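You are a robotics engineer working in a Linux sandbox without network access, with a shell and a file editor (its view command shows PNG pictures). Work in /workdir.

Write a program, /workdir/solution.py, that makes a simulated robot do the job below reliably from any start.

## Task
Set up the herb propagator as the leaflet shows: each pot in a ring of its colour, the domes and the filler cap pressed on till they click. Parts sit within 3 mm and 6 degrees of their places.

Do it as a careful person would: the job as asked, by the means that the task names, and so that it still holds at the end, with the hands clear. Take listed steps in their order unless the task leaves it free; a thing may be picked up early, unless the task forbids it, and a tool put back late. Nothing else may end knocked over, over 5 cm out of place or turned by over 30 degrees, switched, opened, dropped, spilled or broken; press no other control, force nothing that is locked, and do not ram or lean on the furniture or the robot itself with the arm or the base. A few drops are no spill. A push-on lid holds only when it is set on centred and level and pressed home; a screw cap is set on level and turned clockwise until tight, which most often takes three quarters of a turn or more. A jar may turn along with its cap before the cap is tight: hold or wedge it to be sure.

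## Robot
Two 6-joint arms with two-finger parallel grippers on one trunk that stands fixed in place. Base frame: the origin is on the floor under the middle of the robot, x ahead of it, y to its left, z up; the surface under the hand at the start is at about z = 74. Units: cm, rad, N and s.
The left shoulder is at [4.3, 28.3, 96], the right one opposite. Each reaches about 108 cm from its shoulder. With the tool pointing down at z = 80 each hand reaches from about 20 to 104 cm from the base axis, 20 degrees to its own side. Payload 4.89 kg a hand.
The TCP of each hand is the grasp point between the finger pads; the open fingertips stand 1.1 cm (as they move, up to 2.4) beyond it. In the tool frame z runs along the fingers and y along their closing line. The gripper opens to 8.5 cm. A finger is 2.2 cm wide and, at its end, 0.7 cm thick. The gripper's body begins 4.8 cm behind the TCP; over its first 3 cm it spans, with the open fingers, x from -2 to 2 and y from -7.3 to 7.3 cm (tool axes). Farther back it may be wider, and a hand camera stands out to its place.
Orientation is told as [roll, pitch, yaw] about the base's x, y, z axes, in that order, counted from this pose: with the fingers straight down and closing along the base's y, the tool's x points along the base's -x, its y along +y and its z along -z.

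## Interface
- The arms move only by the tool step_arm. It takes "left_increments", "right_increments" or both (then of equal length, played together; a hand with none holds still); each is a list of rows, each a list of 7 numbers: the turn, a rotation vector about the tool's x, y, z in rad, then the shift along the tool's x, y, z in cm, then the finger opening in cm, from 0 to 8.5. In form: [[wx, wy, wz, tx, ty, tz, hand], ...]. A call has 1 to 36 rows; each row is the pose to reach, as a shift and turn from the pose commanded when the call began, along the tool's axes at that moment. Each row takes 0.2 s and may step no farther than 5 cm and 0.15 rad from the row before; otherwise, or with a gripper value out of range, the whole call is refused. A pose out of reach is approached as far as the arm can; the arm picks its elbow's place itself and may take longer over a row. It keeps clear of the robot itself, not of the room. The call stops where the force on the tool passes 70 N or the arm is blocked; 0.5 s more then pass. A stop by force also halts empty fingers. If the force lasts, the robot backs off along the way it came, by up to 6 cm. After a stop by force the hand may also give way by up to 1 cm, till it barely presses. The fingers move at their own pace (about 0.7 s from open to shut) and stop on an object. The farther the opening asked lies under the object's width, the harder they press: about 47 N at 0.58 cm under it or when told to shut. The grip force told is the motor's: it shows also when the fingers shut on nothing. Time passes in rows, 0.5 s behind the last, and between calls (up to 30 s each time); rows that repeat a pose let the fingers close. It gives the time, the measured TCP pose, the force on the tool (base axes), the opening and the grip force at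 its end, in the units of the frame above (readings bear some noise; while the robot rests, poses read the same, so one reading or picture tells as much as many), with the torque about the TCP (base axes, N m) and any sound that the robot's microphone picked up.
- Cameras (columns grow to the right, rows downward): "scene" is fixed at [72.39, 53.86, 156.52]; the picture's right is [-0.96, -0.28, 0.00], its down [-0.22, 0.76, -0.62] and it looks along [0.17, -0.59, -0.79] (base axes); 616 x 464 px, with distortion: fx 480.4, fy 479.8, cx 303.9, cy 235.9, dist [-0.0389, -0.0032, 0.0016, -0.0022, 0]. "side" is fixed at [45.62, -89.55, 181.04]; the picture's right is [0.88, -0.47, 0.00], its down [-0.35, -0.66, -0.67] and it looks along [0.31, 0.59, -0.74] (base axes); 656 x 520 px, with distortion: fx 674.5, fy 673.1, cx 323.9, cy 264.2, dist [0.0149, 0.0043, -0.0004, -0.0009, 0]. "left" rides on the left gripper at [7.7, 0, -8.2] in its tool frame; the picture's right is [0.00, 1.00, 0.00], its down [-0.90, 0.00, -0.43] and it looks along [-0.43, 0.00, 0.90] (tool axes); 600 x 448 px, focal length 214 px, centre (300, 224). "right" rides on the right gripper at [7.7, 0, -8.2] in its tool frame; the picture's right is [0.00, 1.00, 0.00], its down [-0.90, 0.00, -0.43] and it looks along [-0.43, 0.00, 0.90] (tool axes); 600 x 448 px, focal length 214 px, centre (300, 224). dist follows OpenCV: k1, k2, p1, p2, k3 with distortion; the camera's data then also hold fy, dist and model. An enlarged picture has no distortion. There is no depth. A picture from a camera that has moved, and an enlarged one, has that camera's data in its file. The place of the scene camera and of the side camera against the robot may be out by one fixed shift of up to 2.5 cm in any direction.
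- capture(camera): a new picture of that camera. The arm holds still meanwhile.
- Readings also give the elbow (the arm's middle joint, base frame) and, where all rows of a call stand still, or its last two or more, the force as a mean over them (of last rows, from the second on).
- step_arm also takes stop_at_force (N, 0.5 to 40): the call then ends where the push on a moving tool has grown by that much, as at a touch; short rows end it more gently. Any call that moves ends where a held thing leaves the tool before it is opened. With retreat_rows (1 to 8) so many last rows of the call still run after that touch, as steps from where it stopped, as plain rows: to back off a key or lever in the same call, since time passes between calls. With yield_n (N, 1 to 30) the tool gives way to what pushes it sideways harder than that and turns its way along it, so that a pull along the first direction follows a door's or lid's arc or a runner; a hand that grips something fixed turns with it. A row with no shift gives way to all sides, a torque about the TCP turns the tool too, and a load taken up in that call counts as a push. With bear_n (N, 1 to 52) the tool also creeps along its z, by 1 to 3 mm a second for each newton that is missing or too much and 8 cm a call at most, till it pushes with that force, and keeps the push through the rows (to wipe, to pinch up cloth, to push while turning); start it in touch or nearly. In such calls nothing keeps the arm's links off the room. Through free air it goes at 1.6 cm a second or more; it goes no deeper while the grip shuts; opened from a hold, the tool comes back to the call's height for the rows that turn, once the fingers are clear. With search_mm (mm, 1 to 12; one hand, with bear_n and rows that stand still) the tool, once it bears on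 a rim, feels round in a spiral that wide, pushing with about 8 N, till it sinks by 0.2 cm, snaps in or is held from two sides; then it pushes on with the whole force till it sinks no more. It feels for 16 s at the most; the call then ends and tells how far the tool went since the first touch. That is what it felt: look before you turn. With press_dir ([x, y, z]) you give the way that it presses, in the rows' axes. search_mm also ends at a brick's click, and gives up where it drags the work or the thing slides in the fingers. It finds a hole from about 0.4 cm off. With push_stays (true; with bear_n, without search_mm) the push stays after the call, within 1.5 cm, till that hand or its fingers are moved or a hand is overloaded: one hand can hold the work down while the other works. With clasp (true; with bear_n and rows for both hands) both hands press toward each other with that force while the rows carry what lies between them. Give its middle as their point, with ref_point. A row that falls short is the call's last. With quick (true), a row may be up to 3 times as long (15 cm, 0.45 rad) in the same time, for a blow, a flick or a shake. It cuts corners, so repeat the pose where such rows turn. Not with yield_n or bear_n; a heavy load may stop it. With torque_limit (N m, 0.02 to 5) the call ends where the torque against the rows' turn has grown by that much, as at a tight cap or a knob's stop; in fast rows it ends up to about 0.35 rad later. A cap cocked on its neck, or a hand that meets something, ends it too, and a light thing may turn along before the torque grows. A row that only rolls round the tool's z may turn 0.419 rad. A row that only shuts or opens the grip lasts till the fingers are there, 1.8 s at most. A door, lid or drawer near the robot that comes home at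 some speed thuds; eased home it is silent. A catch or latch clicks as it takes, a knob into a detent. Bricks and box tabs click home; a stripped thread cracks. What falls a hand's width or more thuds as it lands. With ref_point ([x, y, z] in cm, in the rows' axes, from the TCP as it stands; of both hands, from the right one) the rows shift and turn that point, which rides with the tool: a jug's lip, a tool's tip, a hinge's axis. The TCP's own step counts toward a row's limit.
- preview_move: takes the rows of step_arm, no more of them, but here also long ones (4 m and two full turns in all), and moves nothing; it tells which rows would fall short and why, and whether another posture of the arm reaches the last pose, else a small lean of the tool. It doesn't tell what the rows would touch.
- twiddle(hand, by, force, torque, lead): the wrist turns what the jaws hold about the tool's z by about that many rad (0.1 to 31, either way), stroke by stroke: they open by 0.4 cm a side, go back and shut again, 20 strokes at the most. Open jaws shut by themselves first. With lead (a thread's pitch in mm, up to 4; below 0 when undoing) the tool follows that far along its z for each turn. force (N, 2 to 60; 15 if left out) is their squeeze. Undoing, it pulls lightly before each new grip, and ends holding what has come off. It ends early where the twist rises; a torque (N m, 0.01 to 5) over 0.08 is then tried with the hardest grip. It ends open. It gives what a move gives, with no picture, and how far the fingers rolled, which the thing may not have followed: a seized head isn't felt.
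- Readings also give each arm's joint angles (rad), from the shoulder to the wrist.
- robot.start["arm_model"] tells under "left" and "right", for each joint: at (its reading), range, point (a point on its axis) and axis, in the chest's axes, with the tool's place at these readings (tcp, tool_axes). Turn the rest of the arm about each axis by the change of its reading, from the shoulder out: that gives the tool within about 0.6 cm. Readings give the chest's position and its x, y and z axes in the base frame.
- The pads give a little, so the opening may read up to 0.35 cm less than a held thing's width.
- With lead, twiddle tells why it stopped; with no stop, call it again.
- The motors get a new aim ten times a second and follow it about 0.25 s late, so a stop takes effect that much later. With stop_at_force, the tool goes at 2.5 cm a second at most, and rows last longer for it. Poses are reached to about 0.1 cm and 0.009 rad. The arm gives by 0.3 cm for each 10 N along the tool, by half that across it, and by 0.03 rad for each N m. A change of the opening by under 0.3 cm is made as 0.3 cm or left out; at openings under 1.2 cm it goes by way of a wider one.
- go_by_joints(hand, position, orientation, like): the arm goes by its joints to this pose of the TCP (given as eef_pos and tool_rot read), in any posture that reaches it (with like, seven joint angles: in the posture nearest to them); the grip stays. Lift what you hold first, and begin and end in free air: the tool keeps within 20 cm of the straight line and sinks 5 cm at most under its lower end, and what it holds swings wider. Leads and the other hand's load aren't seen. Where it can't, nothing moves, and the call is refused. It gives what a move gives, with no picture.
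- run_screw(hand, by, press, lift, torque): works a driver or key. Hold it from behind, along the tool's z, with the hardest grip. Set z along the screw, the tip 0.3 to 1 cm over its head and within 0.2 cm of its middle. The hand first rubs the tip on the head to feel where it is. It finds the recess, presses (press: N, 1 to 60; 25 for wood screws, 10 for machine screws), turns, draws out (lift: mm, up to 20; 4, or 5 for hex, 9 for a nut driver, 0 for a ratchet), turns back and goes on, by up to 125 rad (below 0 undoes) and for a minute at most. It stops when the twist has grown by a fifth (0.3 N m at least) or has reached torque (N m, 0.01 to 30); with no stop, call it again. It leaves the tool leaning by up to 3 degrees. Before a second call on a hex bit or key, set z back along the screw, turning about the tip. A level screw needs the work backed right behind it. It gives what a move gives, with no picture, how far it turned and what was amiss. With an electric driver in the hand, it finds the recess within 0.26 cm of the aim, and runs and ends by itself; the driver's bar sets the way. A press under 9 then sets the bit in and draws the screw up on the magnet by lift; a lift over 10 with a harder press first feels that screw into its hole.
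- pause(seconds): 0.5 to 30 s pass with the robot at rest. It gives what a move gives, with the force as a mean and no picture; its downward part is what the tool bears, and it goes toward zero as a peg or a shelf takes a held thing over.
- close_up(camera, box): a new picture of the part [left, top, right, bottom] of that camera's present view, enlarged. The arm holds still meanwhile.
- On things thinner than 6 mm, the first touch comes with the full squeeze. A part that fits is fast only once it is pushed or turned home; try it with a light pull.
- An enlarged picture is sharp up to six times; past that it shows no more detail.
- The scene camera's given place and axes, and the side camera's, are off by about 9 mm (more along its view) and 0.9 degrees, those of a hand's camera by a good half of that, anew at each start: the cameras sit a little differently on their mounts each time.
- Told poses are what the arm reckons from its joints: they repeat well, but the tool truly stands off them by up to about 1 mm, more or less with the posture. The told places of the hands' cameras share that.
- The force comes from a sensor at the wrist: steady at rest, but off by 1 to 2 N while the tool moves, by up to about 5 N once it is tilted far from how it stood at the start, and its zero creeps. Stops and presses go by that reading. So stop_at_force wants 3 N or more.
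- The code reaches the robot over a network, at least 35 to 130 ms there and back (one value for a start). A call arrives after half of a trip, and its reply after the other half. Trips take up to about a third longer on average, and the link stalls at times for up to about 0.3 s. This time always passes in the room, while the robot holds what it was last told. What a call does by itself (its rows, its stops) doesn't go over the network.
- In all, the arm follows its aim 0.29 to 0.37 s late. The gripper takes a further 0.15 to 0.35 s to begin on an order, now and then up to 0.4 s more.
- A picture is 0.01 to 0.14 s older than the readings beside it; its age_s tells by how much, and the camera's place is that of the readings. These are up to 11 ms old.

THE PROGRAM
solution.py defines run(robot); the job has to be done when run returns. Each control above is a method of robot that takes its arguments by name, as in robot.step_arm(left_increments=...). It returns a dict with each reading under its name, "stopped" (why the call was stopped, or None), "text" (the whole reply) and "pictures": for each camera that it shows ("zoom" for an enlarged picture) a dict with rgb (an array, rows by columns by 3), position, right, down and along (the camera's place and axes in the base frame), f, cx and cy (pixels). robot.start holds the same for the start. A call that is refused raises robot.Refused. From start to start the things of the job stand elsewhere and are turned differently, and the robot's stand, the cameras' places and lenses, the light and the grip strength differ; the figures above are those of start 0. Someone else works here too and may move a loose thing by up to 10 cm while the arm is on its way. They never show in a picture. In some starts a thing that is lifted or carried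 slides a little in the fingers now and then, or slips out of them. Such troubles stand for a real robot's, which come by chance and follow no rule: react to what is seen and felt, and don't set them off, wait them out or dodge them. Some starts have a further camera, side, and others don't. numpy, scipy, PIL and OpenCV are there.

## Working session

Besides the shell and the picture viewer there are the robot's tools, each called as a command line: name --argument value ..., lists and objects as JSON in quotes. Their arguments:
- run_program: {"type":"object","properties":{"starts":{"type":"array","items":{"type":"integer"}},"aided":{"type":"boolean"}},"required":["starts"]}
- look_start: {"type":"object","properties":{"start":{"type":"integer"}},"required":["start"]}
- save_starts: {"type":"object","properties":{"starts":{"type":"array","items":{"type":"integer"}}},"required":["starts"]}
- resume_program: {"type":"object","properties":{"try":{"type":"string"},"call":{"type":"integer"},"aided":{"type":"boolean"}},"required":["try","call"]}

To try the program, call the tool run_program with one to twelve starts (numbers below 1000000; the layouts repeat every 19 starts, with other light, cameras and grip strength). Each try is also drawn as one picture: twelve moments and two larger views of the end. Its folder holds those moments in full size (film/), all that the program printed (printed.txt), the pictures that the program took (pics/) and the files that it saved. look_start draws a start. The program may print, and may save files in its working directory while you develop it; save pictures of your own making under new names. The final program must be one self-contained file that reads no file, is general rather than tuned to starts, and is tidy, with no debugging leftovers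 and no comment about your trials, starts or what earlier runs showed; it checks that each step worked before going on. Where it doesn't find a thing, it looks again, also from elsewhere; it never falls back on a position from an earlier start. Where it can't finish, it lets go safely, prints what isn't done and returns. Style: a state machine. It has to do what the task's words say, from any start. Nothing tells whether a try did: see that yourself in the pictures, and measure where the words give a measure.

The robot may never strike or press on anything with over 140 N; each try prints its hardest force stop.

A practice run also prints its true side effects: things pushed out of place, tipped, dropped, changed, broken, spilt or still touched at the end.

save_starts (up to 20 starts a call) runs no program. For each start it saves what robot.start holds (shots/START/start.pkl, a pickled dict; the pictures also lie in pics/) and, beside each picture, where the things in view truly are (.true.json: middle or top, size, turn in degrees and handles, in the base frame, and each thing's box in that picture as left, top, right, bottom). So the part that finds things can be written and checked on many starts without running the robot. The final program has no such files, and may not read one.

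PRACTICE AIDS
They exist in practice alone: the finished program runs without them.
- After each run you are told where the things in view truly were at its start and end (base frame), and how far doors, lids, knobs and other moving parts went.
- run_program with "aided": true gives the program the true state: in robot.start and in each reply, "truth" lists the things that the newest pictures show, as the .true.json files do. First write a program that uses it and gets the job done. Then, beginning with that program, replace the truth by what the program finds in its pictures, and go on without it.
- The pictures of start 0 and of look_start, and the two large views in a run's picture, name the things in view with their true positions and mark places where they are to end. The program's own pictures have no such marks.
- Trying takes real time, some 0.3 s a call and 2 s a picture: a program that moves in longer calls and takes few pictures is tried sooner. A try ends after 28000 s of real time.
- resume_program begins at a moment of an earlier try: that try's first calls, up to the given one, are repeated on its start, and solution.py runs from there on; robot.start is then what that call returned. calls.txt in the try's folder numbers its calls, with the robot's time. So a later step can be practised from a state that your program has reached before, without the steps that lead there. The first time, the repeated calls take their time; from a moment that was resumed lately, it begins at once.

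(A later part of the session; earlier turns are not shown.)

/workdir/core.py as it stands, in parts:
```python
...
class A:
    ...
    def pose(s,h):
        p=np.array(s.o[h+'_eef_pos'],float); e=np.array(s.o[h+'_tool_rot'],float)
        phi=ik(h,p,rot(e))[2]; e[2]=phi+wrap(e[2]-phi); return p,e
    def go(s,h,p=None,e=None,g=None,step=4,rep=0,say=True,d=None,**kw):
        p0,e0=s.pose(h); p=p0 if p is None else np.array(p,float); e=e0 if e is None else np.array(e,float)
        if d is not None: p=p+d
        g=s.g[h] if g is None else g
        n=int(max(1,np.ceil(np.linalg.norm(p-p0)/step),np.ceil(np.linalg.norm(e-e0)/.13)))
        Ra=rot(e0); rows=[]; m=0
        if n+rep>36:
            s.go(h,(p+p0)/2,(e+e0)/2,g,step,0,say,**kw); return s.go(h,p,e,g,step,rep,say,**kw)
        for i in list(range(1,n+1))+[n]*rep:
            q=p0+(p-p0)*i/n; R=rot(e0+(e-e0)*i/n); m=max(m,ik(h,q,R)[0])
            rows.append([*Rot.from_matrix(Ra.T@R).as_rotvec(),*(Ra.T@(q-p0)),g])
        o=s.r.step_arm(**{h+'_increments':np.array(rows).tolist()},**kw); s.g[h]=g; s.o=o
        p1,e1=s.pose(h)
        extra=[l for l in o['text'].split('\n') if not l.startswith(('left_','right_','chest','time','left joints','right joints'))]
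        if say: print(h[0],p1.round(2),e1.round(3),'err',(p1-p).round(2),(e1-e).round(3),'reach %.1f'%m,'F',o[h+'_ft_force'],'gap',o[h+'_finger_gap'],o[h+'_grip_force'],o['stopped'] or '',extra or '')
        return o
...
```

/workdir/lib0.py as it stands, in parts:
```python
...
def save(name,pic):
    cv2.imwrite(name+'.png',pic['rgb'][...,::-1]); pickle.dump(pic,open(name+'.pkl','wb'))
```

run_program --starts '[8]' --aided true

```text
start 8: the program ran to its end; ended at 83 s after 99 calls; force stops 0; side effects: none; picture: runs/004_start8/film.png
truly, at the start (base frame, cm): propagator trough middle [85.0, -3.0, 76.1], turned -90.0 degrees; gauge tube middle [83.0, 19.3, 78.2], turned -90.0 degrees; red-tipped float middle [76.0, 19.3, 79.3], turned -90.0 degrees; pot deck middle [88.5, 32.5, 75.8], turned 0.0 degrees; orange basil pot middle [97.5, -29.3, 77.1], turned 133.0 degrees; orange basil pot middle [90.2, -35.5, 77.1], turned -91.0 degrees; yellow parsley pot middle [91.8, -42.2, 77.1], turned -99.0 degrees; yellow parsley pot middle [110.2, -30.8, 76.7], turned -82.0 degrees; purple chive pot middle [100.9, -46.9, 77.1], turned 89.0 degrees; purple chive pot middle [90.4, -26.9, 77.1], turned -91.0 degrees; clear dome middle [82.8, -26.7, 76.8], turned -91.0 degrees; clear dome middle [82.6, -35.3, 76.8], turned -91.0 degrees; blue filler cap middle [90.0, 19.3, 75.6], turned -90.0 degrees; clear dome middle [82.4, -43.9, 76.8], turned -91.0 degrees; clear dome middle [75.2, -26.5, 76.8], turned -91.0 degrees; clear dome middle [75.0, -35.1, 76.8], turned -91.0 degrees
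truly, at the end (base frame, cm): propagator trough middle [85.1, -3.0, 76.1], turned -90.0 degrees; gauge tube middle [83.0, 19.3, 78.2], turned -90.0 degrees; red-tipped float middle [76.0, 19.3, 79.3], turned -90.0 degrees; pot deck middle [85.1, -2.0, 79.3], turned -90.0 degrees; orange basil pot middle [97.5, -29.3, 77.1], turned 133.0 degrees; orange basil pot middle [90.2, -35.5, 77.1], turned -91.0 degrees; yellow parsley pot middle [91.8, -42.2, 77.1], turned -99.0 degrees; yellow parsley pot middle [110.2, -30.8, 76.7], turned -82.0 degrees; purple chive pot middle [100.9, -46.9, 77.1], turned 89.0 degrees; purple chive pot middle [90.4, -26.9, 77.1], turned -91.0 degrees; clear dome middle [82.8, -26.7, 76.8], turned -91.0 degrees; clear dome middle [82.6, -35.3, 76.8], turned -91.0 degrees; blue filler cap middle [90.0, 19.3, 75.6], turned -90.0 degrees; clear dome middle [82.4, -43.9, 76.8], turned -91.0 degrees; clear dome middle [75.2, -26.5, 76.8], turned -91.0 degrees; clear dome middle [75.0, -35.1, 76.8], turned -91.0 degrees
r trough', 'centre': [85.1, -3.0, 76.1], 'size': [29.2, 15.2, 4.2], 'yaw': -90.0, 'tilt': 0, 'foot_top_z': [74.0, 78.2]}, {'name': 'pot deck', 'centre': [85.1, -2.0, 79.3], 'size': [28.4, 14.4, 2.9], 'yaw': -90.0, 'tilt': 2, 'foot_top_z': [77.4, 81.1]}]
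l [ 60.01  45.   105.05] [-0.002 -0.002 -1.002] err [0.01 0.   0.05] [-0.002 -0.002 -0.002] reach 73.4 F [0.2, 0.1, -0.6] gap 4.09 0.0  
r [85.77 -0.99 95.18] [-0.003 -0.1    0.   ] err [-0.07  0.01  0.02] [-0.003  0.     0.   ] reach 79.8 F [-0.2, 0.8, 1.0] gap 8.51 0.1  
r [85.55  0.35 95.31] [ 0.002 -0.033  0.377] err [ 0.55 -4.62 -0.82] [ 0.002 -0.233 -1.193] reach 87.1 F [0.6, 0.5, 0.1] gap 8.51 0.0  ['right hand out of reach, approached as far as the arm can: row 4 (row 4: joint 3 at its end (1 is at the shoulder); short by 0.5 cm and 0.105 rad)']
r [84.04  0.26 94.85] [0.    0.024 0.688] err [ 9.49 -0.23  3.21] [ 0.    -0.476 -2.312] reach 82.2 F [0.6, 1.3, 0.4] gap 8.51 0.1  ['right hand out of reach, approached as far as the arm can: row 3 (row 3: joint 3 at its end (1 is at the shoulder); short by 0.1 cm and 0.07 rad)']
r [84.06  0.12 95.58] [-0.003  0.018  0.635] err [-1.56  1.12 -9.22] [-0.003  0.018  0.635] reach 85.2 F [0.3, 0.4, -0.1] gap 8.51 0.0  ['right hand out of reach, approached as far as the arm can: row 1 (row 1: joint 3 at its end (1 is at the shoulder); short by 0.9 cm and 0.052 rad)']
r [84.98 -5.13 96.61] [-0.003  0.1   -1.576] err [-0.02 -0.03 -0.03] [-0.003  0.    -0.006] reach 81.9 F [0.2, 0.6, 0.3] gap 8.51 0.0  
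r [77.23 -8.18 91.74] [ 2.000e-03  5.030e-01 -2.398e+00] err [ 0.01 -0.05  0.1 ] [0.002 0.003 0.002] reach 77.0 F [0.8, 1.5, 0.6] gap 8.51 0.0  
[[90.2, -35.5, 77.1], [90.4, -26.9, 77.1], [91.8, -42.2, 77.1], [97.5, -29.3, 77.1], [100.9, -46.9, 77.1], [110.2, -30.8, 76.7]]
r [ 78.08 -34.82  87.09] [ 0.004  0.501 -2.597] err [ 0.11  0.01 -0.03] [0.004 0.001 0.003] reach 57.2 F [0.8, 1.4, 0.1] gap 8.51 0.0  
r [ 86.01 -29.84  92.59] [-0.007 -0.195 -1.569] err [ 0.01  0.03 -0.03] [-0.007  0.005  0.001] reach 73.6 F [-0.8, 0.5, 0.3] gap 8.51 0.1  
r [ 83.31 -30.07  94.28] [-0.002 -0.306  0.   ] err [-0.05 -0.07 -0.  ] [-0.002 -0.006  0.   ] reach 72.9 F [0.0, 0.3, -0.5] gap 8.51 0.0  
r [ 85.99 -30.09  92.57] [ 0.002 -0.199  1.575] err [-0.01  0.04 -0.05] [0.002 0.001 0.005] reach 72.2 F [1.0, 0.8, 0.5] gap 8.51 0.0  
r [ 81.75 -28.49  91.95] [0.    0.103 2.799] err [-0.02  0.01 -0.01] [ 0.     0.003 -0.001] reach 72.5 F [0.6, 0.4, 0.6] gap 8.51 0.0  
122.47310948371887
```

```bash
cd /workdir; head -26 runs/004_start8/printed.txt | cut -c1-230; cat > pk.py <<'E'
import sys,pickle,numpy as np
from PIL import Image
out,cols=sys.argv[1],int(sys.argv[2])
ims=[Image.fromarray(pickle.load(open(f,'rb'))['rgb']) for f in sys.argv[3:]]
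w=max(i.width for i in ims);h=max(i.height for i in ims)
W=Image.new('RGB',(w*min(cols,len(ims)),h*((len(ims)+cols-1)//cols)))
for k,i in enumerate(ims): W.paste(i,(w*(k%cols),h*(k//cols)))
W.save(out)
E
cd runs/004_start8; python3 ../../pk.py ../../v/a.png 3 k0.pkl k0z.pkl k1.pkl k2.pkl k3.pkl k5.pkl
```

```text
r [ 54.97 -50.02 105.04] [ 0.002 -0.002  0.   ] err [-0.03 -0.02  0.04] [ 0.002 -0.002  0.   ] reach 58.4 F [0.7, 0.4, 0.5] gap 8.51 0.0  
l [88.55 32.52 92.11] [-0.002  0.002  0.   ] err [-0.03  0.02  0.02] [-0.002  0.002  0.   ] reach 74.8 F [-0.3, 0.0, -0.2] gap 8.51 0.0  
l [86.03 38.48 93.21] [-0.004  0.197  1.569] err [ 0.03  0.01 -0.02] [-0.004 -0.003 -0.001] reach 75.4 F [0.0, 0.2, -0.9] gap 8.51 0.1  
l [78.71 35.09 92.62] [0.    0.3   2.801] err [ 0.04 -0.02  0.07] [0.    0.    0.001] reach 70.6 F [0.2, 1.3, -0.2] gap 8.51 0.0  
l [ 86.6   32.47 101.82] [ 0.004 -0.002 -0.004] err [-0.02 -0.03 -0.08] [ 0.004 -0.002 -0.004] reach 76.3 F [0.5, 0.0, -0.1] gap 8.51 0.0  
l [85.96 28.38 93.75] [-0.005  0.093 -1.569] err [-0.04 -0.02  0.01] [-0.005 -0.007  0.001] reach 76.1 F [0.2, 0.3, -0.2] gap 8.51 0.1  
l [77.41 29.42 89.8 ] [ 0.     0.4   -2.798] err [-0.   -0.03  0.08] [0.    0.    0.002] reach 72.6 F [0.5, 0.4, 0.6] gap 8.51 0.0  
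l [77.48 29.45 89.67] [ 0.     0.398 -2.796] err [ 0.02  0.03 -0.13] [ 0.    -0.002  0.002] reach 55.2 F [0.3, 0.6, 1.4] gap 8.51 0.0  
l [77.48 29.44 89.69] [ 0.     0.398 -2.796] err [ 0.   -0.06  0.02] [0. 0. 0.] reach 55.3 F [-0.1, 0.4, 0.7] gap 8.51 0.1  
l [77.49 29.44 89.8 ] [ 0.     0.398 -2.796] err [0.01 0.   0.06] [0. 0. 0.] reach 55.3 F [0.5, 0.8, 0.6] gap 8.51 0.0  
l [77.37 29.52 89.78] [ 0.     0.398 -2.796] err [-0.02  0.08 -0.02] [0. 0. 0.] reach 55.2 F [0.3, 0.6, 0.5] gap 8.51 0.0  
l [77.42 29.32 89.8 ] [ 0.     0.398 -2.796] err [0.05 0.   0.02] [0. 0. 0.] reach 55.2 F [0.0, 0.2, 0.8] gap 8.51 0.1  
l [77.42 29.32 89.81] [ 0.     0.398 -2.796] err [0.   0.   0.01] [0. 0. 0.] reach 55.3 F [-0.2, 0.4, 0.5] gap 8.51 0.1  
l [77.42 29.32 89.81] [ 0.     0.398 -2.796] err [0. 0. 0.] [0. 0. 0.] reach 55.3 F [-0.2, 0.6, 0.2] gap 8.51 0.0  
l [88.41 32.03 82.76] [ 0.002  0.307 -1.7  ] err [-0.04 -0.06  0.02] [0.002 0.007 0.   ] reach 72.8 F [0.1, 0.1, 0.0] gap 4.09 0.0  
l [88.48 32.05 77.69] [ 0.005  0.299 -1.7  ] err [ 0.03 -0.04 -0.05] [ 0.005 -0.001  0.   ] reach 72.5 F [0.1, 0.3, 0.1] gap 4.09 0.1  
l [88.46 32.13 77.78] [-0.004  0.295 -1.703] err [0.01 0.04 0.04] [-0.004 -0.005 -0.003] reach 72.3 F [0.7, 0.4, 0.6] gap 4.09 0.1  
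l [88.48 32.1  77.82] [-0.002  0.298 -1.702] err [0.03 0.01 0.08] [-0.002 -0.002 -0.002] reach 72.3 F [-0.9, 0.4, 2.8] gap 1.96 40.4  
l [88.35 32.   89.61] [ 0.     0.303 -1.695] err [-0.1  -0.09 -0.13] [0.    0.003 0.005] reach 74.1 F [0.7, 0.0, -1.5] gap 1.96 40.6  
l [84.56 -2.93 89.63] [ 2.000e-03  3.020e-01 -3.271e+00] err [-0.03  0.02 -0.01] [ 0.002  0.002 -0.   ] reach 74.6 F [-0.5, 0.9, -0.6] gap 1.96 40.7  
l [84.55 -2.92 82.69] [-2.000e-03  3.020e-01 -3.272e+00] err [-0.04  0.03  0.05] [-0.002  0.002 -0.001] reach 74.0 F [-0.4, 0.8, -0.1] gap 1.96 40.7  
l [84.57 -2.92 82.6 ] [-2.000e-03  3.000e-01 -3.272e+00] err [-0.02  0.03 -0.04] [-0.002  0.    -0.001] reach 73.6 F [-0.7, 0.8, -0.7] gap 1.96 40.5  
l [84.6  -2.98 81.5 ] [ 0.     0.3   -3.272] err [ 0.01 -0.03  1.86] [ 0.     0.    -0.001] reach 73.6 F [-0.8, 0.7, -1.2] gap 1.96 40.3 stopped in row 7 (left hand): the force on the tool changed by as much as was asked; the comm
l [84.6  -2.97 81.51] [ 0.     0.3   -3.272] err [0.   0.01 0.01] [0. 0. 0.] reach 73.6 F [-0.3, 0.3, 0.2] gap 4.09 0.0  
l [84.61 -2.96 91.5 ] [ 0.     0.3   -3.272] err [ 0.01  0.01 -0.01] [0. 0. 0.] reach 75.0 F [0.0, 0.9, -0.2] gap 4.09 0.0  
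[{'name': 'propagator trough', 'centre': [85.1, -3.0, 76.1], 'size': [29.2, 15.2, 4.2], 'yaw': -90.0, 'tilt': 0, 'foot_top_z': [74.0, 78.2]}, {'name': 'pot deck', 'centre': [85.1, -2.0, 79.3], 'size': [28.4, 14.4, 2.9], 'yaw': -90
```

View /workdir/v/a.png

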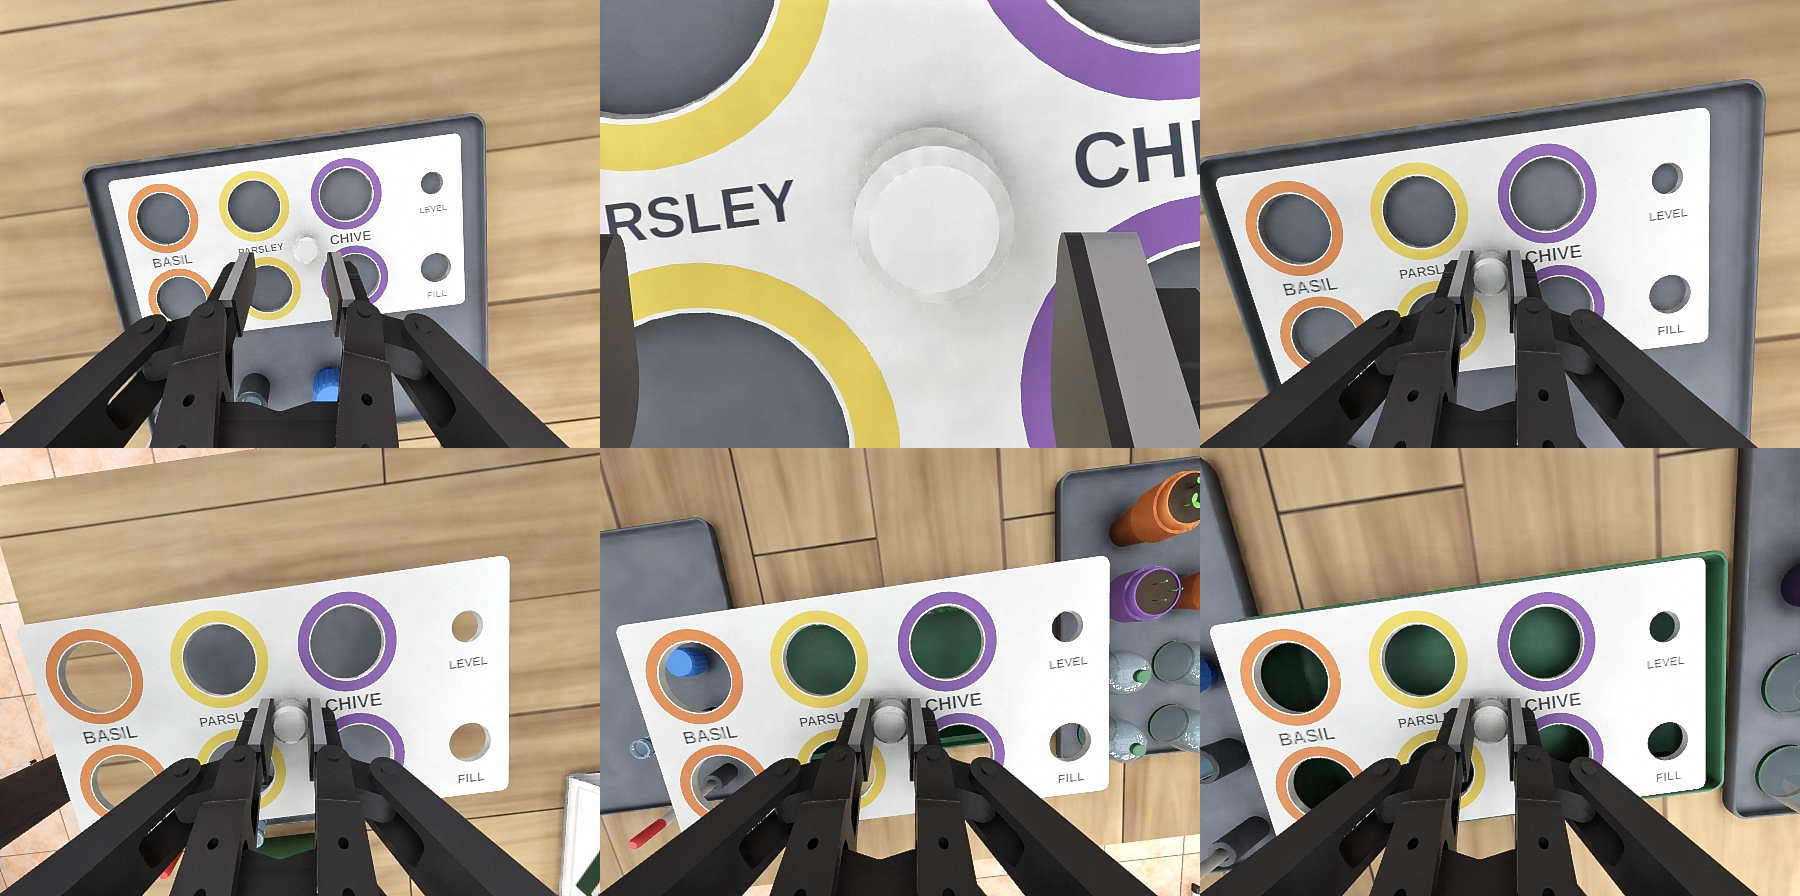

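```bash
cd /workdir; python3 - <<'E'
import pickle,json,glob,numpy as np,cv2
from PIL import Image
W=Image.new('RGB',(5*360,4*300))
for i in range(19):
    s=pickle.load(open(f'shots/{i}/start.pkl','rb'))
    T=[t for f in glob.glob(f'shots/{i}/pics/*.true.json') for t in json.load(open(f))['things']]
    y0=[t for t in T if 'trough' in t['name']][0]['centre'][1]
    for j,(h,P) in enumerate((('left',[86,y0+28,75]),('right',[88,y0-31,77]))):
        p=s['pictures'][h]; d=np.array(P)-p['position']; z=d@p['along']
        u=300+214.4*(d@p['right'])/z; v=224+214.4*(d@p['down'])/z
        W.paste(Image.fromarray(p['rgb']).crop((int(u-90),int(v-150),int(u+90),int(v+150))),(360*(i%5)+180*j,300*(i//5)))
    print(i,s['pictures']['left']['f'],s['pictures']['right']['f'],s['pictures']['left']['rgb'].shape,end='; ')
W.save('v/a.png')
E
```

```text
0 214.4 214.4 (448, 600, 3); 1 214.4 214.4 (448, 600, 3); 2 214.4 214.4 (448, 600, 3); 3 214.4 214.4 (448, 600, 3); 4 214.4 214.4 (448, 600, 3); 5 214.4 214.4 (448, 600, 3); 6 214.4 214.4 (448, 600, 3); 7 214.4 214.4 (448, 600, 3); 8 214.4 214.4 (448, 600, 3); 9 214.4 214.4 (448, 600, 3); 10 214.4 214.4 (448, 600, 3); 11 214.4 214.4 (448, 600, 3); 12 214.4 214.4 (448, 600, 3); 13 214.4 214.4 (448, 600, 3); 14 214.4 214.4 (448, 600, 3); 15 214.4 214.4 (448, 600, 3); 16 214.4 214.4 (448, 600, 3); 17 214.4 214.4 (448, 600, 3); 18 214.4 214.4 (448, 600, 3); 
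```

View /workdir/v/a.png

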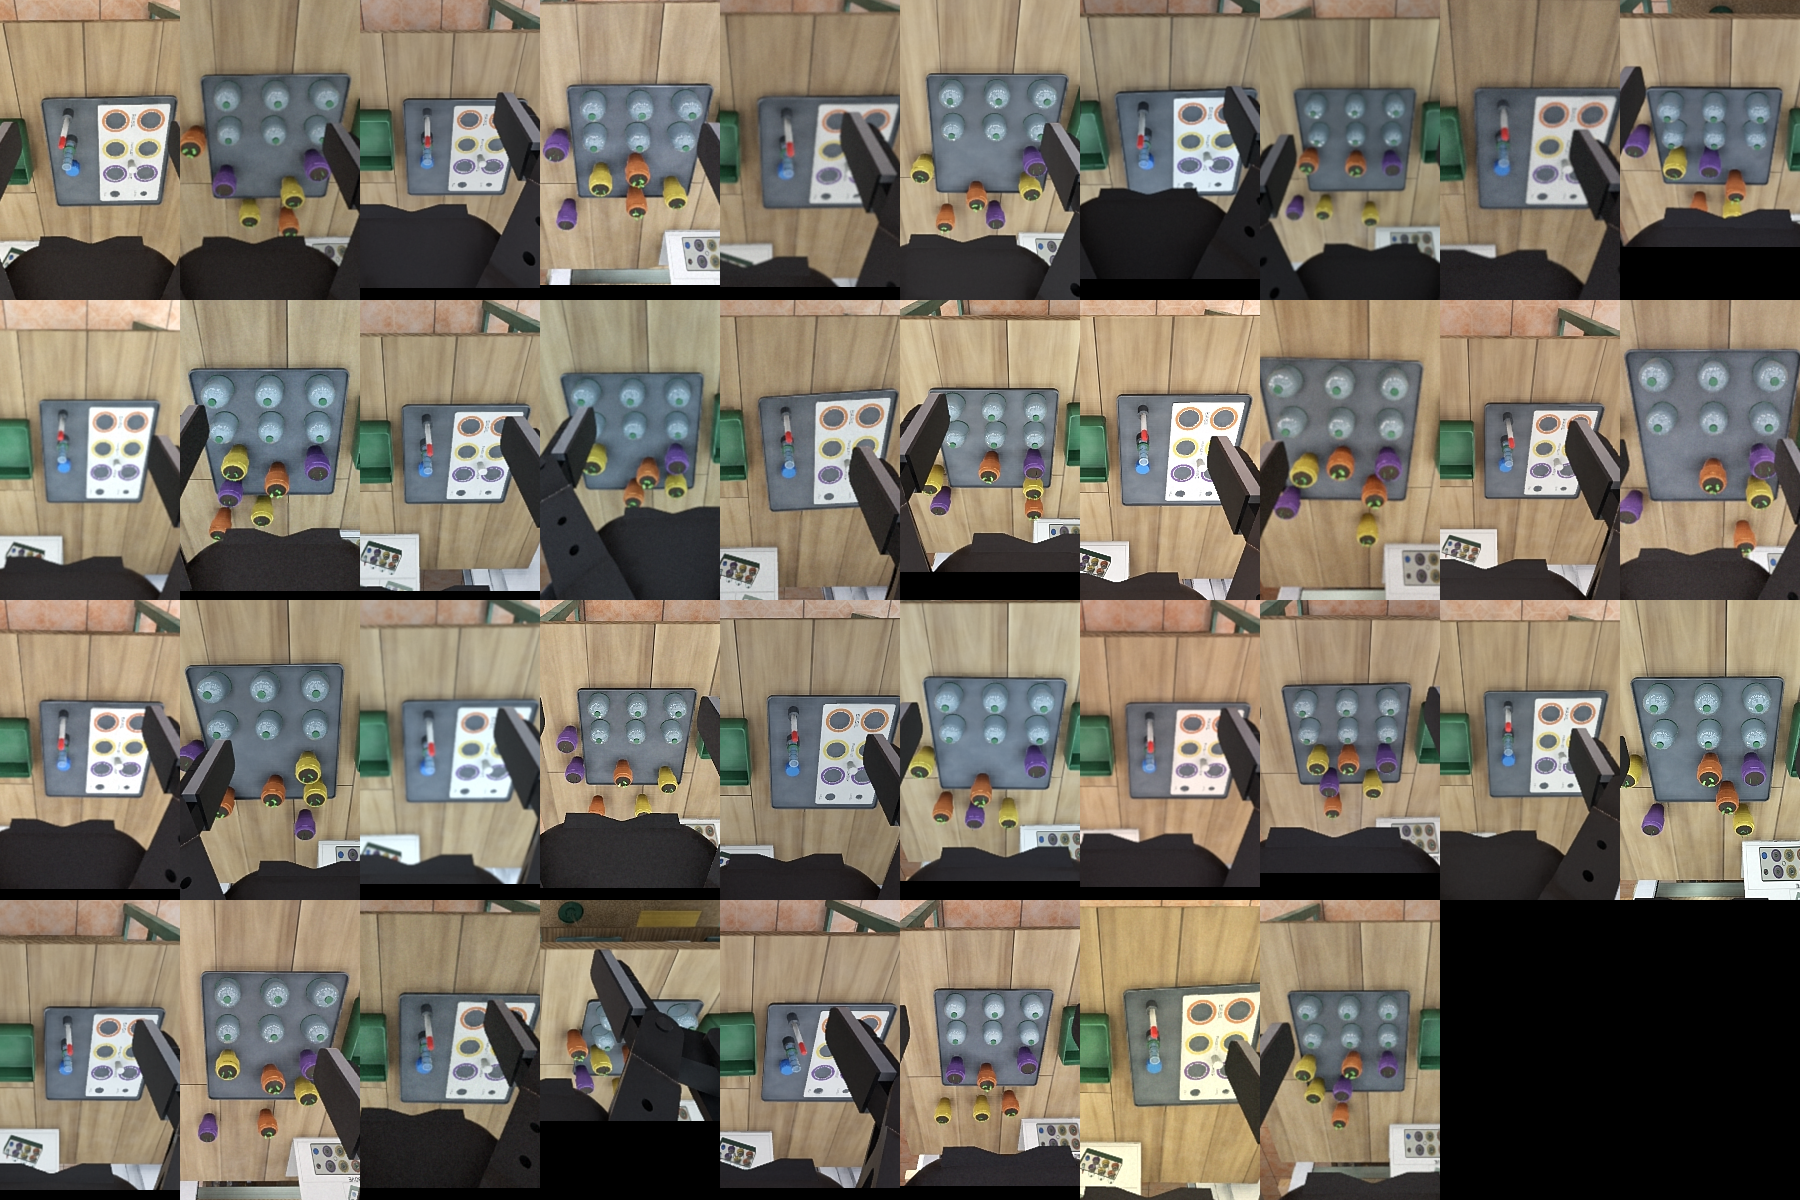

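```bash
cd /workdir; cat > eng.py <<'E'
import numpy as np, cv2, pickle, glob
from scipy.optimize import least_squares
from scipy.spatial.transform import Rotation as Rot
R0=np.diag([-1.,1,-1])
def rot(rpy): return Rot.from_euler('xyz',rpy).as_matrix()@R0
def rv(w): return Rot.from_rotvec(w).as_matrix()
HUES={'orange':(21,14,.42),'yellow':(52,11,.42),'purple':(272,28,.25),'blue':(214,14,.55),'green':(142,30,.28),'red':(358,13,.5)}
def ramp(x,lo,hi): return np.clip((x-lo)/(hi-lo),0,1)
def likeness(rgb,name):
    hsv=cv2.cvtColor(np.ascontiguousarray(rgb,np.float32).reshape(1,-1,3),cv2.COLOR_RGB2HSV).reshape(rgb.shape)
    h,s,v=hsv[...,0],hsv[...,1],hsv[...,2]
    if name=='white': return ramp(s,.25,.12)*ramp(v,.55,.75)
    if name=='dark': return ramp(v,.45,.3)
    if name=='any': return np.ones_like(v)
    hue,half,sat=HUES[name]
    return ramp(np.abs((h-hue+180)%360-180),half+4,half-3)*ramp(s,sat-.07,sat+.07)*ramp(v,.08,.16)
def circle(r,z,x=0,y=0,n=72):
    a=np.arange(n)*2*np.pi/n
    return np.c_[x+r*np.cos(a),y+r*np.sin(a),np.full(n,z)]
def rrect(l,w,r,z):
    a=np.linspace(0,np.pi/2,7); out=[]
    for k,(sx,sy) in enumerate([(1,1),(-1,1),(-1,-1),(1,-1)]):
        out.append(np.c_[sx*(l/2-r)+r*np.cos(a+k*np.pi/2),sy*(w/2-r)+r*np.sin(a+k*np.pi/2),np.full(7,z)])
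    return np.vstack(out)
def tipz(g): return np.sqrt(5.75**2-(g/2-.57)**2)-3.3
def boxes(g):
    h,t=g/2,tipz(g); out=[]
    def bar(a,b,half,wide):
        a,b=np.array(a,float),np.array(b,float); u=(b-a)/np.linalg.norm(b-a)
        for s in (1,-1):
            out.append((np.array([0,s*(a+b)[0]/2,(a+b)[1]/2]),np.array([[1,0,0],[0,s*u[0],u[1]],[0,-s*u[1],u[0]]]),np.array([wide,np.linalg.norm(b-a)/2,half])))
    bar((h+.4,t),(h+.4,t-3.8),.38,1.1)
    bar((h+.75,t-.9),(h+.95,t-3.8),.4,1.1)
    bar((h+.1,t-4.6),(h+3.1,t-5),.95,1.35)
    bar((1.2,-8.2),(h+.8,t-3.95),.65,1.95)
    bar((h+2.6,t-4.7),(h/1.4+3.3,-9.3),.75,1.4)
    out.append((np.array([0,0,-7.5]),np.eye(3),np.array([1.6,2.4,2.7])))
    out.append((np.array([0,0,-13.]),np.eye(3),np.array([3.3,3.8,6.2])))
    return out
class Pic:
    def __init__(s,d,hand,gain=1):
        s.raw=d; s.rgb=d['rgb'].astype(np.float32)/255*np.float32(gain); s.f,s.c=d['f'],np.array([d['cx'],d['cy']])
        s.C0=np.array(d['position'],float); M=np.array([d['right'],d['down'],d['along']]); u,_,vt=np.linalg.svd(M); s.M0=u@vt
        r=d['read']; s.P=np.array(r[hand+'_eef_pos']); s.R=rot(r[hand+'_tool_rot']); s.gap=r[hand+'_finger_gap']; s.cal(np.zeros(6))
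    def cal(s,k,off=0):
        s.C=s.C0+s.M0.T@k[:3]+off; s.M=rv(k[3:6])@s.M0; return s
    def project(s,X):
        q=(X-s.C)@s.M.T; return s.c+s.f*q[:,:2]/q[:,2:],q[:,2]
    def hidden(s,X,m=.12):
        o=s.R.T@(s.C-s.P); d=(X-s.C)@s.R; out=np.zeros(len(X),bool)
        for c,A,half in boxes(s.gap):
            oo=A@(o-c); dd=d@A.T+1e-9; a=(-half-m-oo)/dd; b=(half+m-oo)/dd
            near=np.minimum(a,b).max(1); far=np.maximum(a,b).min(1)
            out|=(near<far)&(near<1)&(far>0)
        return out
    def plane(s,uv,z):
        d=np.c_[(np.atleast_2d(uv)-s.c)/s.f,np.ones(len(np.atleast_2d(uv)))]@s.M; return s.C+d*((z-s.C[2])/d[:,2:])
def contour(pic,pts,R,t,n=60):
    uv,z=pic.project(pts@R.T+t)
    idx=cv2.convexHull(uv.astype(np.float32),returnPoints=False)[:,0]; idx=np.r_[idx,idx[0]]
    seg=np.diff(uv[idx],axis=0); L=np.linalg.norm(seg,axis=1); cum=np.r_[0,np.cumsum(L)]
    s=(np.arange(n)+.5)*cum[-1]/n; k=np.searchsorted(cum,s)-1; a=(s-cum[k])/L[k]
    a=a*z[idx[k]]/(a*z[idx[k]]+(1-a)*z[idx[k+1]])
    X=pts[idx[k]]*(1-a[:,None])+pts[idx[k+1]]*a[:,None]
    N=np.c_[seg[k,1],-seg[k,0]]/L[k,None]
    return X,N
def edges(pic,X,N,inner,outer,reach,w=2.):
    uv,_=pic.project(X); step=max(.5,reach/24); w=max(w,1.5*step); j=int(round(w/step)); n=int(np.ceil(reach/step))
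    k=np.arange(-n-2*j,n+2*j+1)*step; T=N[:,::-1]*[1,-1]
    prof=0
    for a in (-1.2,0,1.2):
        q=(uv[:,None]+k[None,:,None]*N[:,None]+a*T[:,None]).astype(np.float32)
        prof=prof+cv2.remap(pic.rgb,q[...,0],q[...,1],cv2.INTER_LINEAR,borderMode=cv2.BORDER_REPLICATE)/3
    A,B=prof[:,:-2*j],prof[:,2*j:]; kk=k[j:-j]; con=np.linalg.norm(A-B,axis=2)
    li=likeness(A,inner) if inner else 1-likeness(A,outer); lo=likeness(B,outer) if outer else 1-likeness(B,inner)
    fit=li*lo*ramp(con,.03,.12)
    sc=fit*np.sqrt(con)*np.exp(-.5*(kk/reach)**2); sc[:,:j]=0; sc[:,-j:]=0
    b=np.clip(sc.argmax(1),j,len(kk)-j-1); i=np.arange(len(b)); d=A[i,b]-B[i,b]
    win=prof[i[:,None],b[:,None]+np.arange(2*j+1)]; g=np.maximum(-np.diff(np.einsum('nkc,nc->nk',win,d),axis=1),0)**2+1e-12
    off=kk[b]+(g@((np.arange(2*j)-j+.5)*step))/g.sum(1)
    H,W=pic.rgb.shape[:2]; p=uv+off[:,None]*N
    seen=(uv>3).all(1)&(uv<[W-4,H-4]).all(1)&~pic.hidden(X)
    return p,fit[i,b]*seen,seen
def load(f,hand,gain=1): return Pic(pickle.load(open(f,'rb')),hand,gain)
def draw(pic,Xs,ps=(),scale=1):
    im=cv2.resize(np.clip(pic.rgb*255,0,255).astype(np.uint8),None,fx=scale,fy=scale,interpolation=cv2.INTER_CUBIC)
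    for X in Xs:
        for p,h in zip(pic.project(X)[0],pic.hidden(X)):
            if abs(p).max()<5000: cv2.circle(im,tuple(np.round(((p+.5)*scale-.5)*8).astype(int).tolist()),6,(255,0,0) if h else (0,255,255),-1,cv2.LINE_AA,3)
    for P in ps:
        for p in P: cv2.circle(im,tuple(np.round(((p+.5)*scale-.5)*8).astype(int).tolist()),6,(255,0,255),-1,cv2.LINE_AA,3)
    return im
def mont(ims,cols,out='v/a.png'):
    ims=list(ims)+[np.zeros_like(ims[0])]*(-len(ims)%cols)
    cv2.imwrite(out,np.vstack([np.hstack(ims[i:i+cols]) for i in range(0,len(ims),cols)])[...,::-1])
E
cat > g1.py <<'E'
from eng import *
np.set_printoptions(precision=3,suppress=True,linewidth=170)
D='runs/004_start8/'
pics=[load(D+f'c{i}z0.pkl','left') for i in range(6)]; full=[load(D+f'c{i}.pkl','left') for i in range(6)]
for p in full+[load(D+f'k{i}.pkl','left') for i in range(3)]: print(p.R.T@(p.C0-p.P),(p.M0@p.R).ravel())
print([(p.f,p.c) for p in pics[:2]])
# geometry: ux(3), v, Rring, holes x, rfill, rlevel, L, W
g0=np.array([-10.1,-2.5,5.1,3.65,2.9,11.9,1.2,.9,28.4,14.4,3.65,3.65])
def model(g):
    m=[(circle(g[4],0,g[i],s*g[3]),c,'white') for i,c in enumerate(['orange','yellow','purple']) for s in(1,-1)]
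    m+=[(circle(g[6],0,g[5],-g[10]),None,'white'),(circle(g[7],0,g[5],g[11]),None,'white'),(rrect(g[8],g[9],.5,0),'white',None)]
    return m
x=np.r_[np.zeros(6),88.5,32.5,74.9,0,g0,0,0]
allp=pics+full
for it,reach in enumerate([.9,.6,.3,.2,.12,.1]):
    obs=[]; R=rv([0,0,x[9]]); t=x[6:9]; M=model(x[10:22])
    for vi,p in enumerate(allp):
        p.cal(x[:6]); p.c=np.array([p.raw['cx'],p.raw['cy']])+x[22]; p.f=p.raw['f']*(1+x[23])
        for mi,(pts,a,b) in enumerate(M):
            X,N=contour(p,pts,R,t,60 if mi<8 else 200); Xw=X@R.T+t
            q,w,seen=edges(p,Xw,N,a,b,max(2,reach*p.f/28))
            ok=w>.4
            if mi>=6 and it>1:
                Nw=p.plane(p.project(Xw)[0]+N,t[2])-Xw; toward=((p.C-Xw)[:,:2]*Nw[:,:2]).sum(1)
                ok&=(toward>0) if mi<8 else (toward<0)
            obs.append((vi,mi,X[ok],N[ok],q[ok]))
    G=x[10:22].copy()
    def res(y):
        out=[]; R=rv([0,0,y[9]]); g=y[10:22]
        for p in allp: p.cal(y[:6]); p.c=np.array([p.raw['cx'],p.raw['cy']])+y[22]; p.f=p.raw['f']*(1+y[23])
        for vi,mi,X,N,q in obs:
            if mi<6: s=1-2*(mi%2); X=(X-[G[mi//2],s*G[3],0])*g[4]/G[4]+[g[mi//2],s*g[3],0]
            elif mi<8: s=2*mi-13; X=(X-[G[5],s*G[mi+4],0])*g[mi]/G[mi]+[g[5],s*g[mi+4],0]
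            else: X=X*[g[8]/G[8],g[9]/G[9],1]
            out.append(((allp[vi].project(X@R.T+y[6:9])[0]-q)*N).sum(1))
        return np.r_[np.concatenate(out),(g-g0)*(300 if it<2 else .01),y[22:]*(1e4 if it<3 else .1)]
    r=least_squares(res,x,loss='soft_l1',f_scale=.5,x_scale='jac'); x=r.x
    print(it,'rms',np.median(abs(r.fun)).round(3),len(r.fun),x[:3],np.degrees(x[3:6]),x[6:10],x[22:]); 
print(x[10:22]); np.save('calL.npy',x)
k=0
for vi in range(12):
    n=sum(len(o[2]) for o in obs if o[0]==vi); N=np.vstack([o[3] for o in obs if o[0]==vi]); e=r.fun[k:k+n]; k+=n
    print(vi,np.median(abs(e)).round(2),np.linalg.lstsq(N,np.clip(e,-2,2),rcond=None)[0]*28/allp[vi].f,end=' | ')
ims=[]
for f in ('c1','k1','k0'):
    p=load(D+f+'.pkl','left').cal(x[:6]); im=draw(p,[m[0]@R.T+t for m in M])
    uv=np.mgrid[0:600:1,0:448:1].reshape(2,-1).T; X=p.C+np.c_[(uv-p.c)/p.f,np.ones(len(uv))]@p.M*30
    h=p.hidden(X).reshape(600,448).T; im[h,0]=im[h,0]//2+70; ims.append(im)
mont(ims,3)
E
time python3 g1.py
```

```text
[ 7.696  0.034 -8.115] [-0.001  1.    -0.001 -0.903 -0.001 -0.431 -0.431  0.     0.903]
[ 7.685  0.007 -8.205] [-0.     1.    -0.001 -0.903 -0.001 -0.43  -0.43   0.     0.903]
[ 7.64  -0.054 -8.177] [-0.     1.    -0.    -0.903 -0.    -0.429 -0.429 -0.     0.903]
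[ 7.704  0.042 -8.175] [-0.002  1.     0.002 -0.903 -0.001 -0.431 -0.431 -0.002  0.903]
[ 7.7    0.002 -8.15 ] [-0.     1.     0.    -0.902 -0.    -0.431 -0.431 -0.     0.902]
[ 7.661 -0.029 -8.193] [-0.     1.    -0.001 -0.903 -0.001 -0.43  -0.43   0.001  0.903]
[ 7.727 -0.004 -8.198] [-0.001  1.    -0.001 -0.902 -0.002 -0.431 -0.431  0.     0.902]
[ 7.72  -0.038 -8.174] [-0.001  1.    -0.001 -0.903 -0.001 -0.43  -0.43   0.001  0.903]
[ 7.693 -0.038 -8.177] [-0.     1.    -0.003 -0.903 -0.002 -0.43  -0.43   0.002  0.903]
[(420.3, array([300. , 327.9])), (451.3, array([298.9, 337.7]))]
0 rms 0.375 7534 [0.529 0.053 0.453] [ 0.261 -0.213  0.209] [88.484 32.484 74.791  0.006] [-0.  0.]
1 rms 0.181 7679 [0.512 0.08  0.451] [ 0.215 -0.12  -0.286] [88.485 32.464 74.811 -0.002] [-0.  0.]
2 rms 0.165 7056 [0.514 0.1   0.389] [ 0.21  -0.087 -0.404] [88.502 32.459 74.811 -0.005] [-0. -0.]
3 rms 0.131 7055 [0.487 0.078 0.405] [ 0.186 -0.071 -0.424] [88.503 32.457 74.804 -0.005] [-0.464 -0.   ]
4 rms 0.125 7056 [0.487 0.078 0.406] [ 0.185 -0.071 -0.427] [88.504 32.457 74.804 -0.005] [-0.465 -0.   ]
5 rms 0.125 7056 [0.487 0.078 0.406] [ 0.185 -0.071 -0.427] [88.504 32.457 74.804 -0.005] [-0.465 -0.   ]
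[-10.426  -2.808   4.813   3.609   2.893  11.816   1.28    0.889  28.481  14.453   3.608   3.61 ]
0 0.12 [-0.01  -0.002] | 1 0.13 [0.    0.011] | 2 0.15 [0.013 0.006] | 3 0.07 [-0.003 -0.003] | 4 0.14 [ 0.011 -0.002] | 5 0.17 [-0.008 -0.011] | 6 0.12 [-0.02   0.005] | 7 0.13 [0.009 0.014] | 8 0.15 [0.029 0.003] | 9 0.16 [-0.009 -0.008] | 10 0.1 [ 0.007 -0.006] | 11 0.1 [-0.012 -0.006] | 
real	0m4.894s
user	0m8.616s
sys	0m0.188s
```

View /workdir/v/a.png

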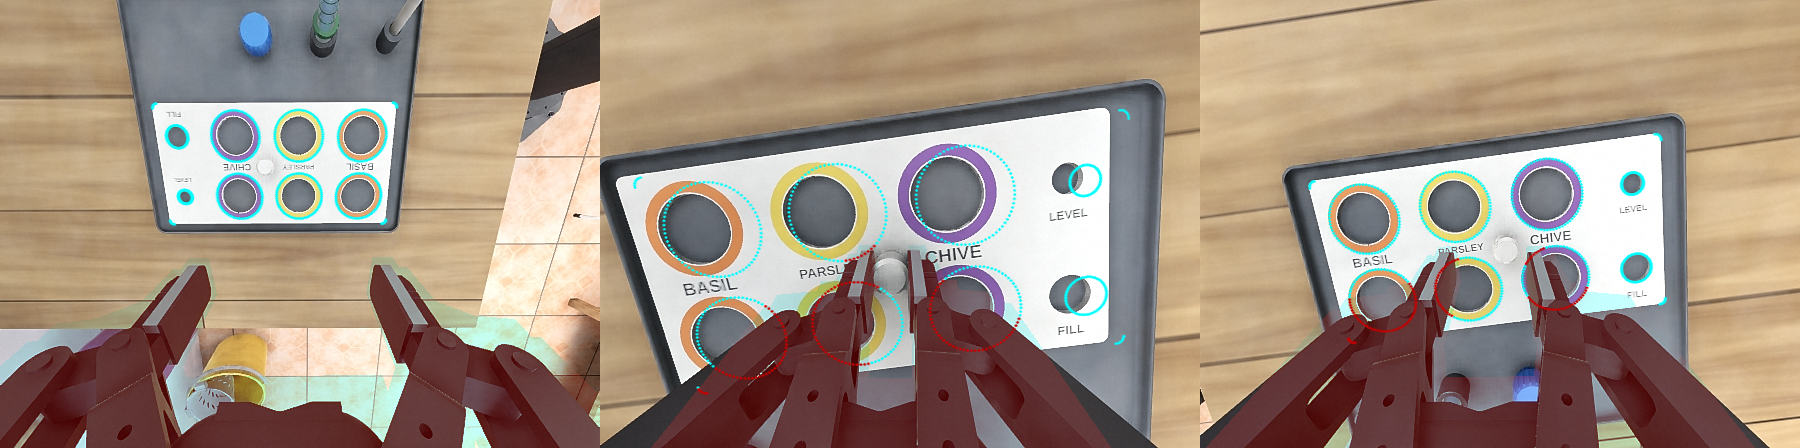

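```bash
cd /workdir
python3 - <<'E'
s=open('eng.py').read()
s=s.replace("np.array([d['cx'],d['cy']])","np.array([d['cx'],d['cy']])-.5")
s=s.replace("""    bar((h+.1,t-4.6),(h+3.1,t-5),.95,1.35)
""","""    bar((h+.1,t-4.45),(h+3.1,t-5.15),.65,1.35)
""").replace("""    bar((h+2.6,t-4.7),(h/1.4+3.3,-9.3),.75,1.4)
""","""    bar((h+2.3,t-4.9),(5.9+.15*h,-6.6-.6*h),.6,1.3)
    bar((3,-8.35),(5.9+.15*h,-6.3-.6*h),.7,1.3)
""")
open('eng.py','w').write(s)
E
cat > g2.py <<'E'
from eng import *
np.set_printoptions(precision=3,suppress=True,linewidth=170)
D='runs/004_start8/'
kL=np.load('calL.npy')[:6]
ms=[]
for f in glob.glob(D+'[ck]?.pkl'): p=load(f,'left'); ms.append(np.r_[p.R.T@(p.C0-p.P),(p.M0@p.R)[2]])
for f in glob.glob(D+'[rs]?.pkl'): p=load(f,'right'); ms.append(np.r_[p.R.T@(p.C0-p.P),(p.M0@p.R)[2]])
print(np.mean(ms,0).round(4),np.std(ms,0))
deck=[(circle(2.9,0,x,s*3.6),c,'white') for x,c in zip([-10.4,-2.8,4.8],['orange','yellow','purple']) for s in(1,-1)]
allp=[load(D+f'r{i}{z}.pkl','right') for i in range(6) for z in('','z0')]+[load(D+f's{i}.pkl','right') for i in range(5)]
x=np.r_[np.zeros(6),85.1,-2,78,0,0,0]; Rb=rv([0,0,-np.pi/2])
for reach in [1,.6,.3,.15,.1]:
    obs=[]; R=rv(x[9:])@Rb
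    for p in allp:
        p.cal(x[:6])
        for pts,a,b in deck:
            X,N=contour(p,pts,R,x[6:9]); q,w,_=edges(p,X@R.T+x[6:9],N,a,b,max(2,reach*p.f/28)); ok=w>.4; obs.append((p,X[ok],N[ok],q[ok]))
    def res(y):
        for p in allp:p.cal(y[:6])
        return np.concatenate([((p.project(X@(rv(y[9:])@Rb).T+y[6:9])[0]-q)*N).sum(1) for p,X,N,q in obs])
    r=least_squares(res,x,loss='soft_l1',f_scale=.5,x_scale='jac'); x=r.x
print(np.median(abs(r.fun)),x); np.save('calR.npy',x); kR=x[:6]
ims=[]
def prof(p,c,rs): return [circle(r,z,c[0],c[1],36) for r,z in rs]
for f in ('c1','c4'):
    for z,c,rs in ((1,(76,19.3),[(.5,84.1),(.4,84.3),(.5,82.3),(.5,74.4)]),(2,(83,19.3),[(.85,82),(1.25,77.4),(1.25,77),(.85,74.4)]),(3,(90,19.3),[(1.6,76.5),(1.6,75.2),(1.45,76.8)])):
        p=load(D+f+f'z{z}.pkl','left').cal(kL); ims.append(draw(p,prof(p,c,rs)))
mont(ims,3)
ims=[]
for f in ('s0','s3'):
    for z,c,rs in ((0,(90.2,-35.5),[(1.5,74.4),(2.4,77.4),(2.4,79.2),(2.0,79.8)]),(1,(90.4,-26.9),[(1.5,74.4),(2.4,77.4),(2.4,79.2),(2.0,79.8)]),(2,(82.8,-26.7),[(2.45,74.4),(2.4,77),(.7,79.2)])):
        p=load(D+f+f'z{z}.pkl','right').cal(kR); ims.append(draw(p,prof(p,c,rs)))
mont(ims,3,'v/b.png')
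E
python3 g2.py
```

```text
[ 7.683 -0.007 -8.155 -0.43  -0.     0.903] [0.031 0.029 0.033 0.001 0.001 0.   ]
0.34842158768137027 [-0.141  0.076  1.149 -0.    -0.003  0.001 85.199 -2.026 78.198  0.029  0.002  0.003]
```

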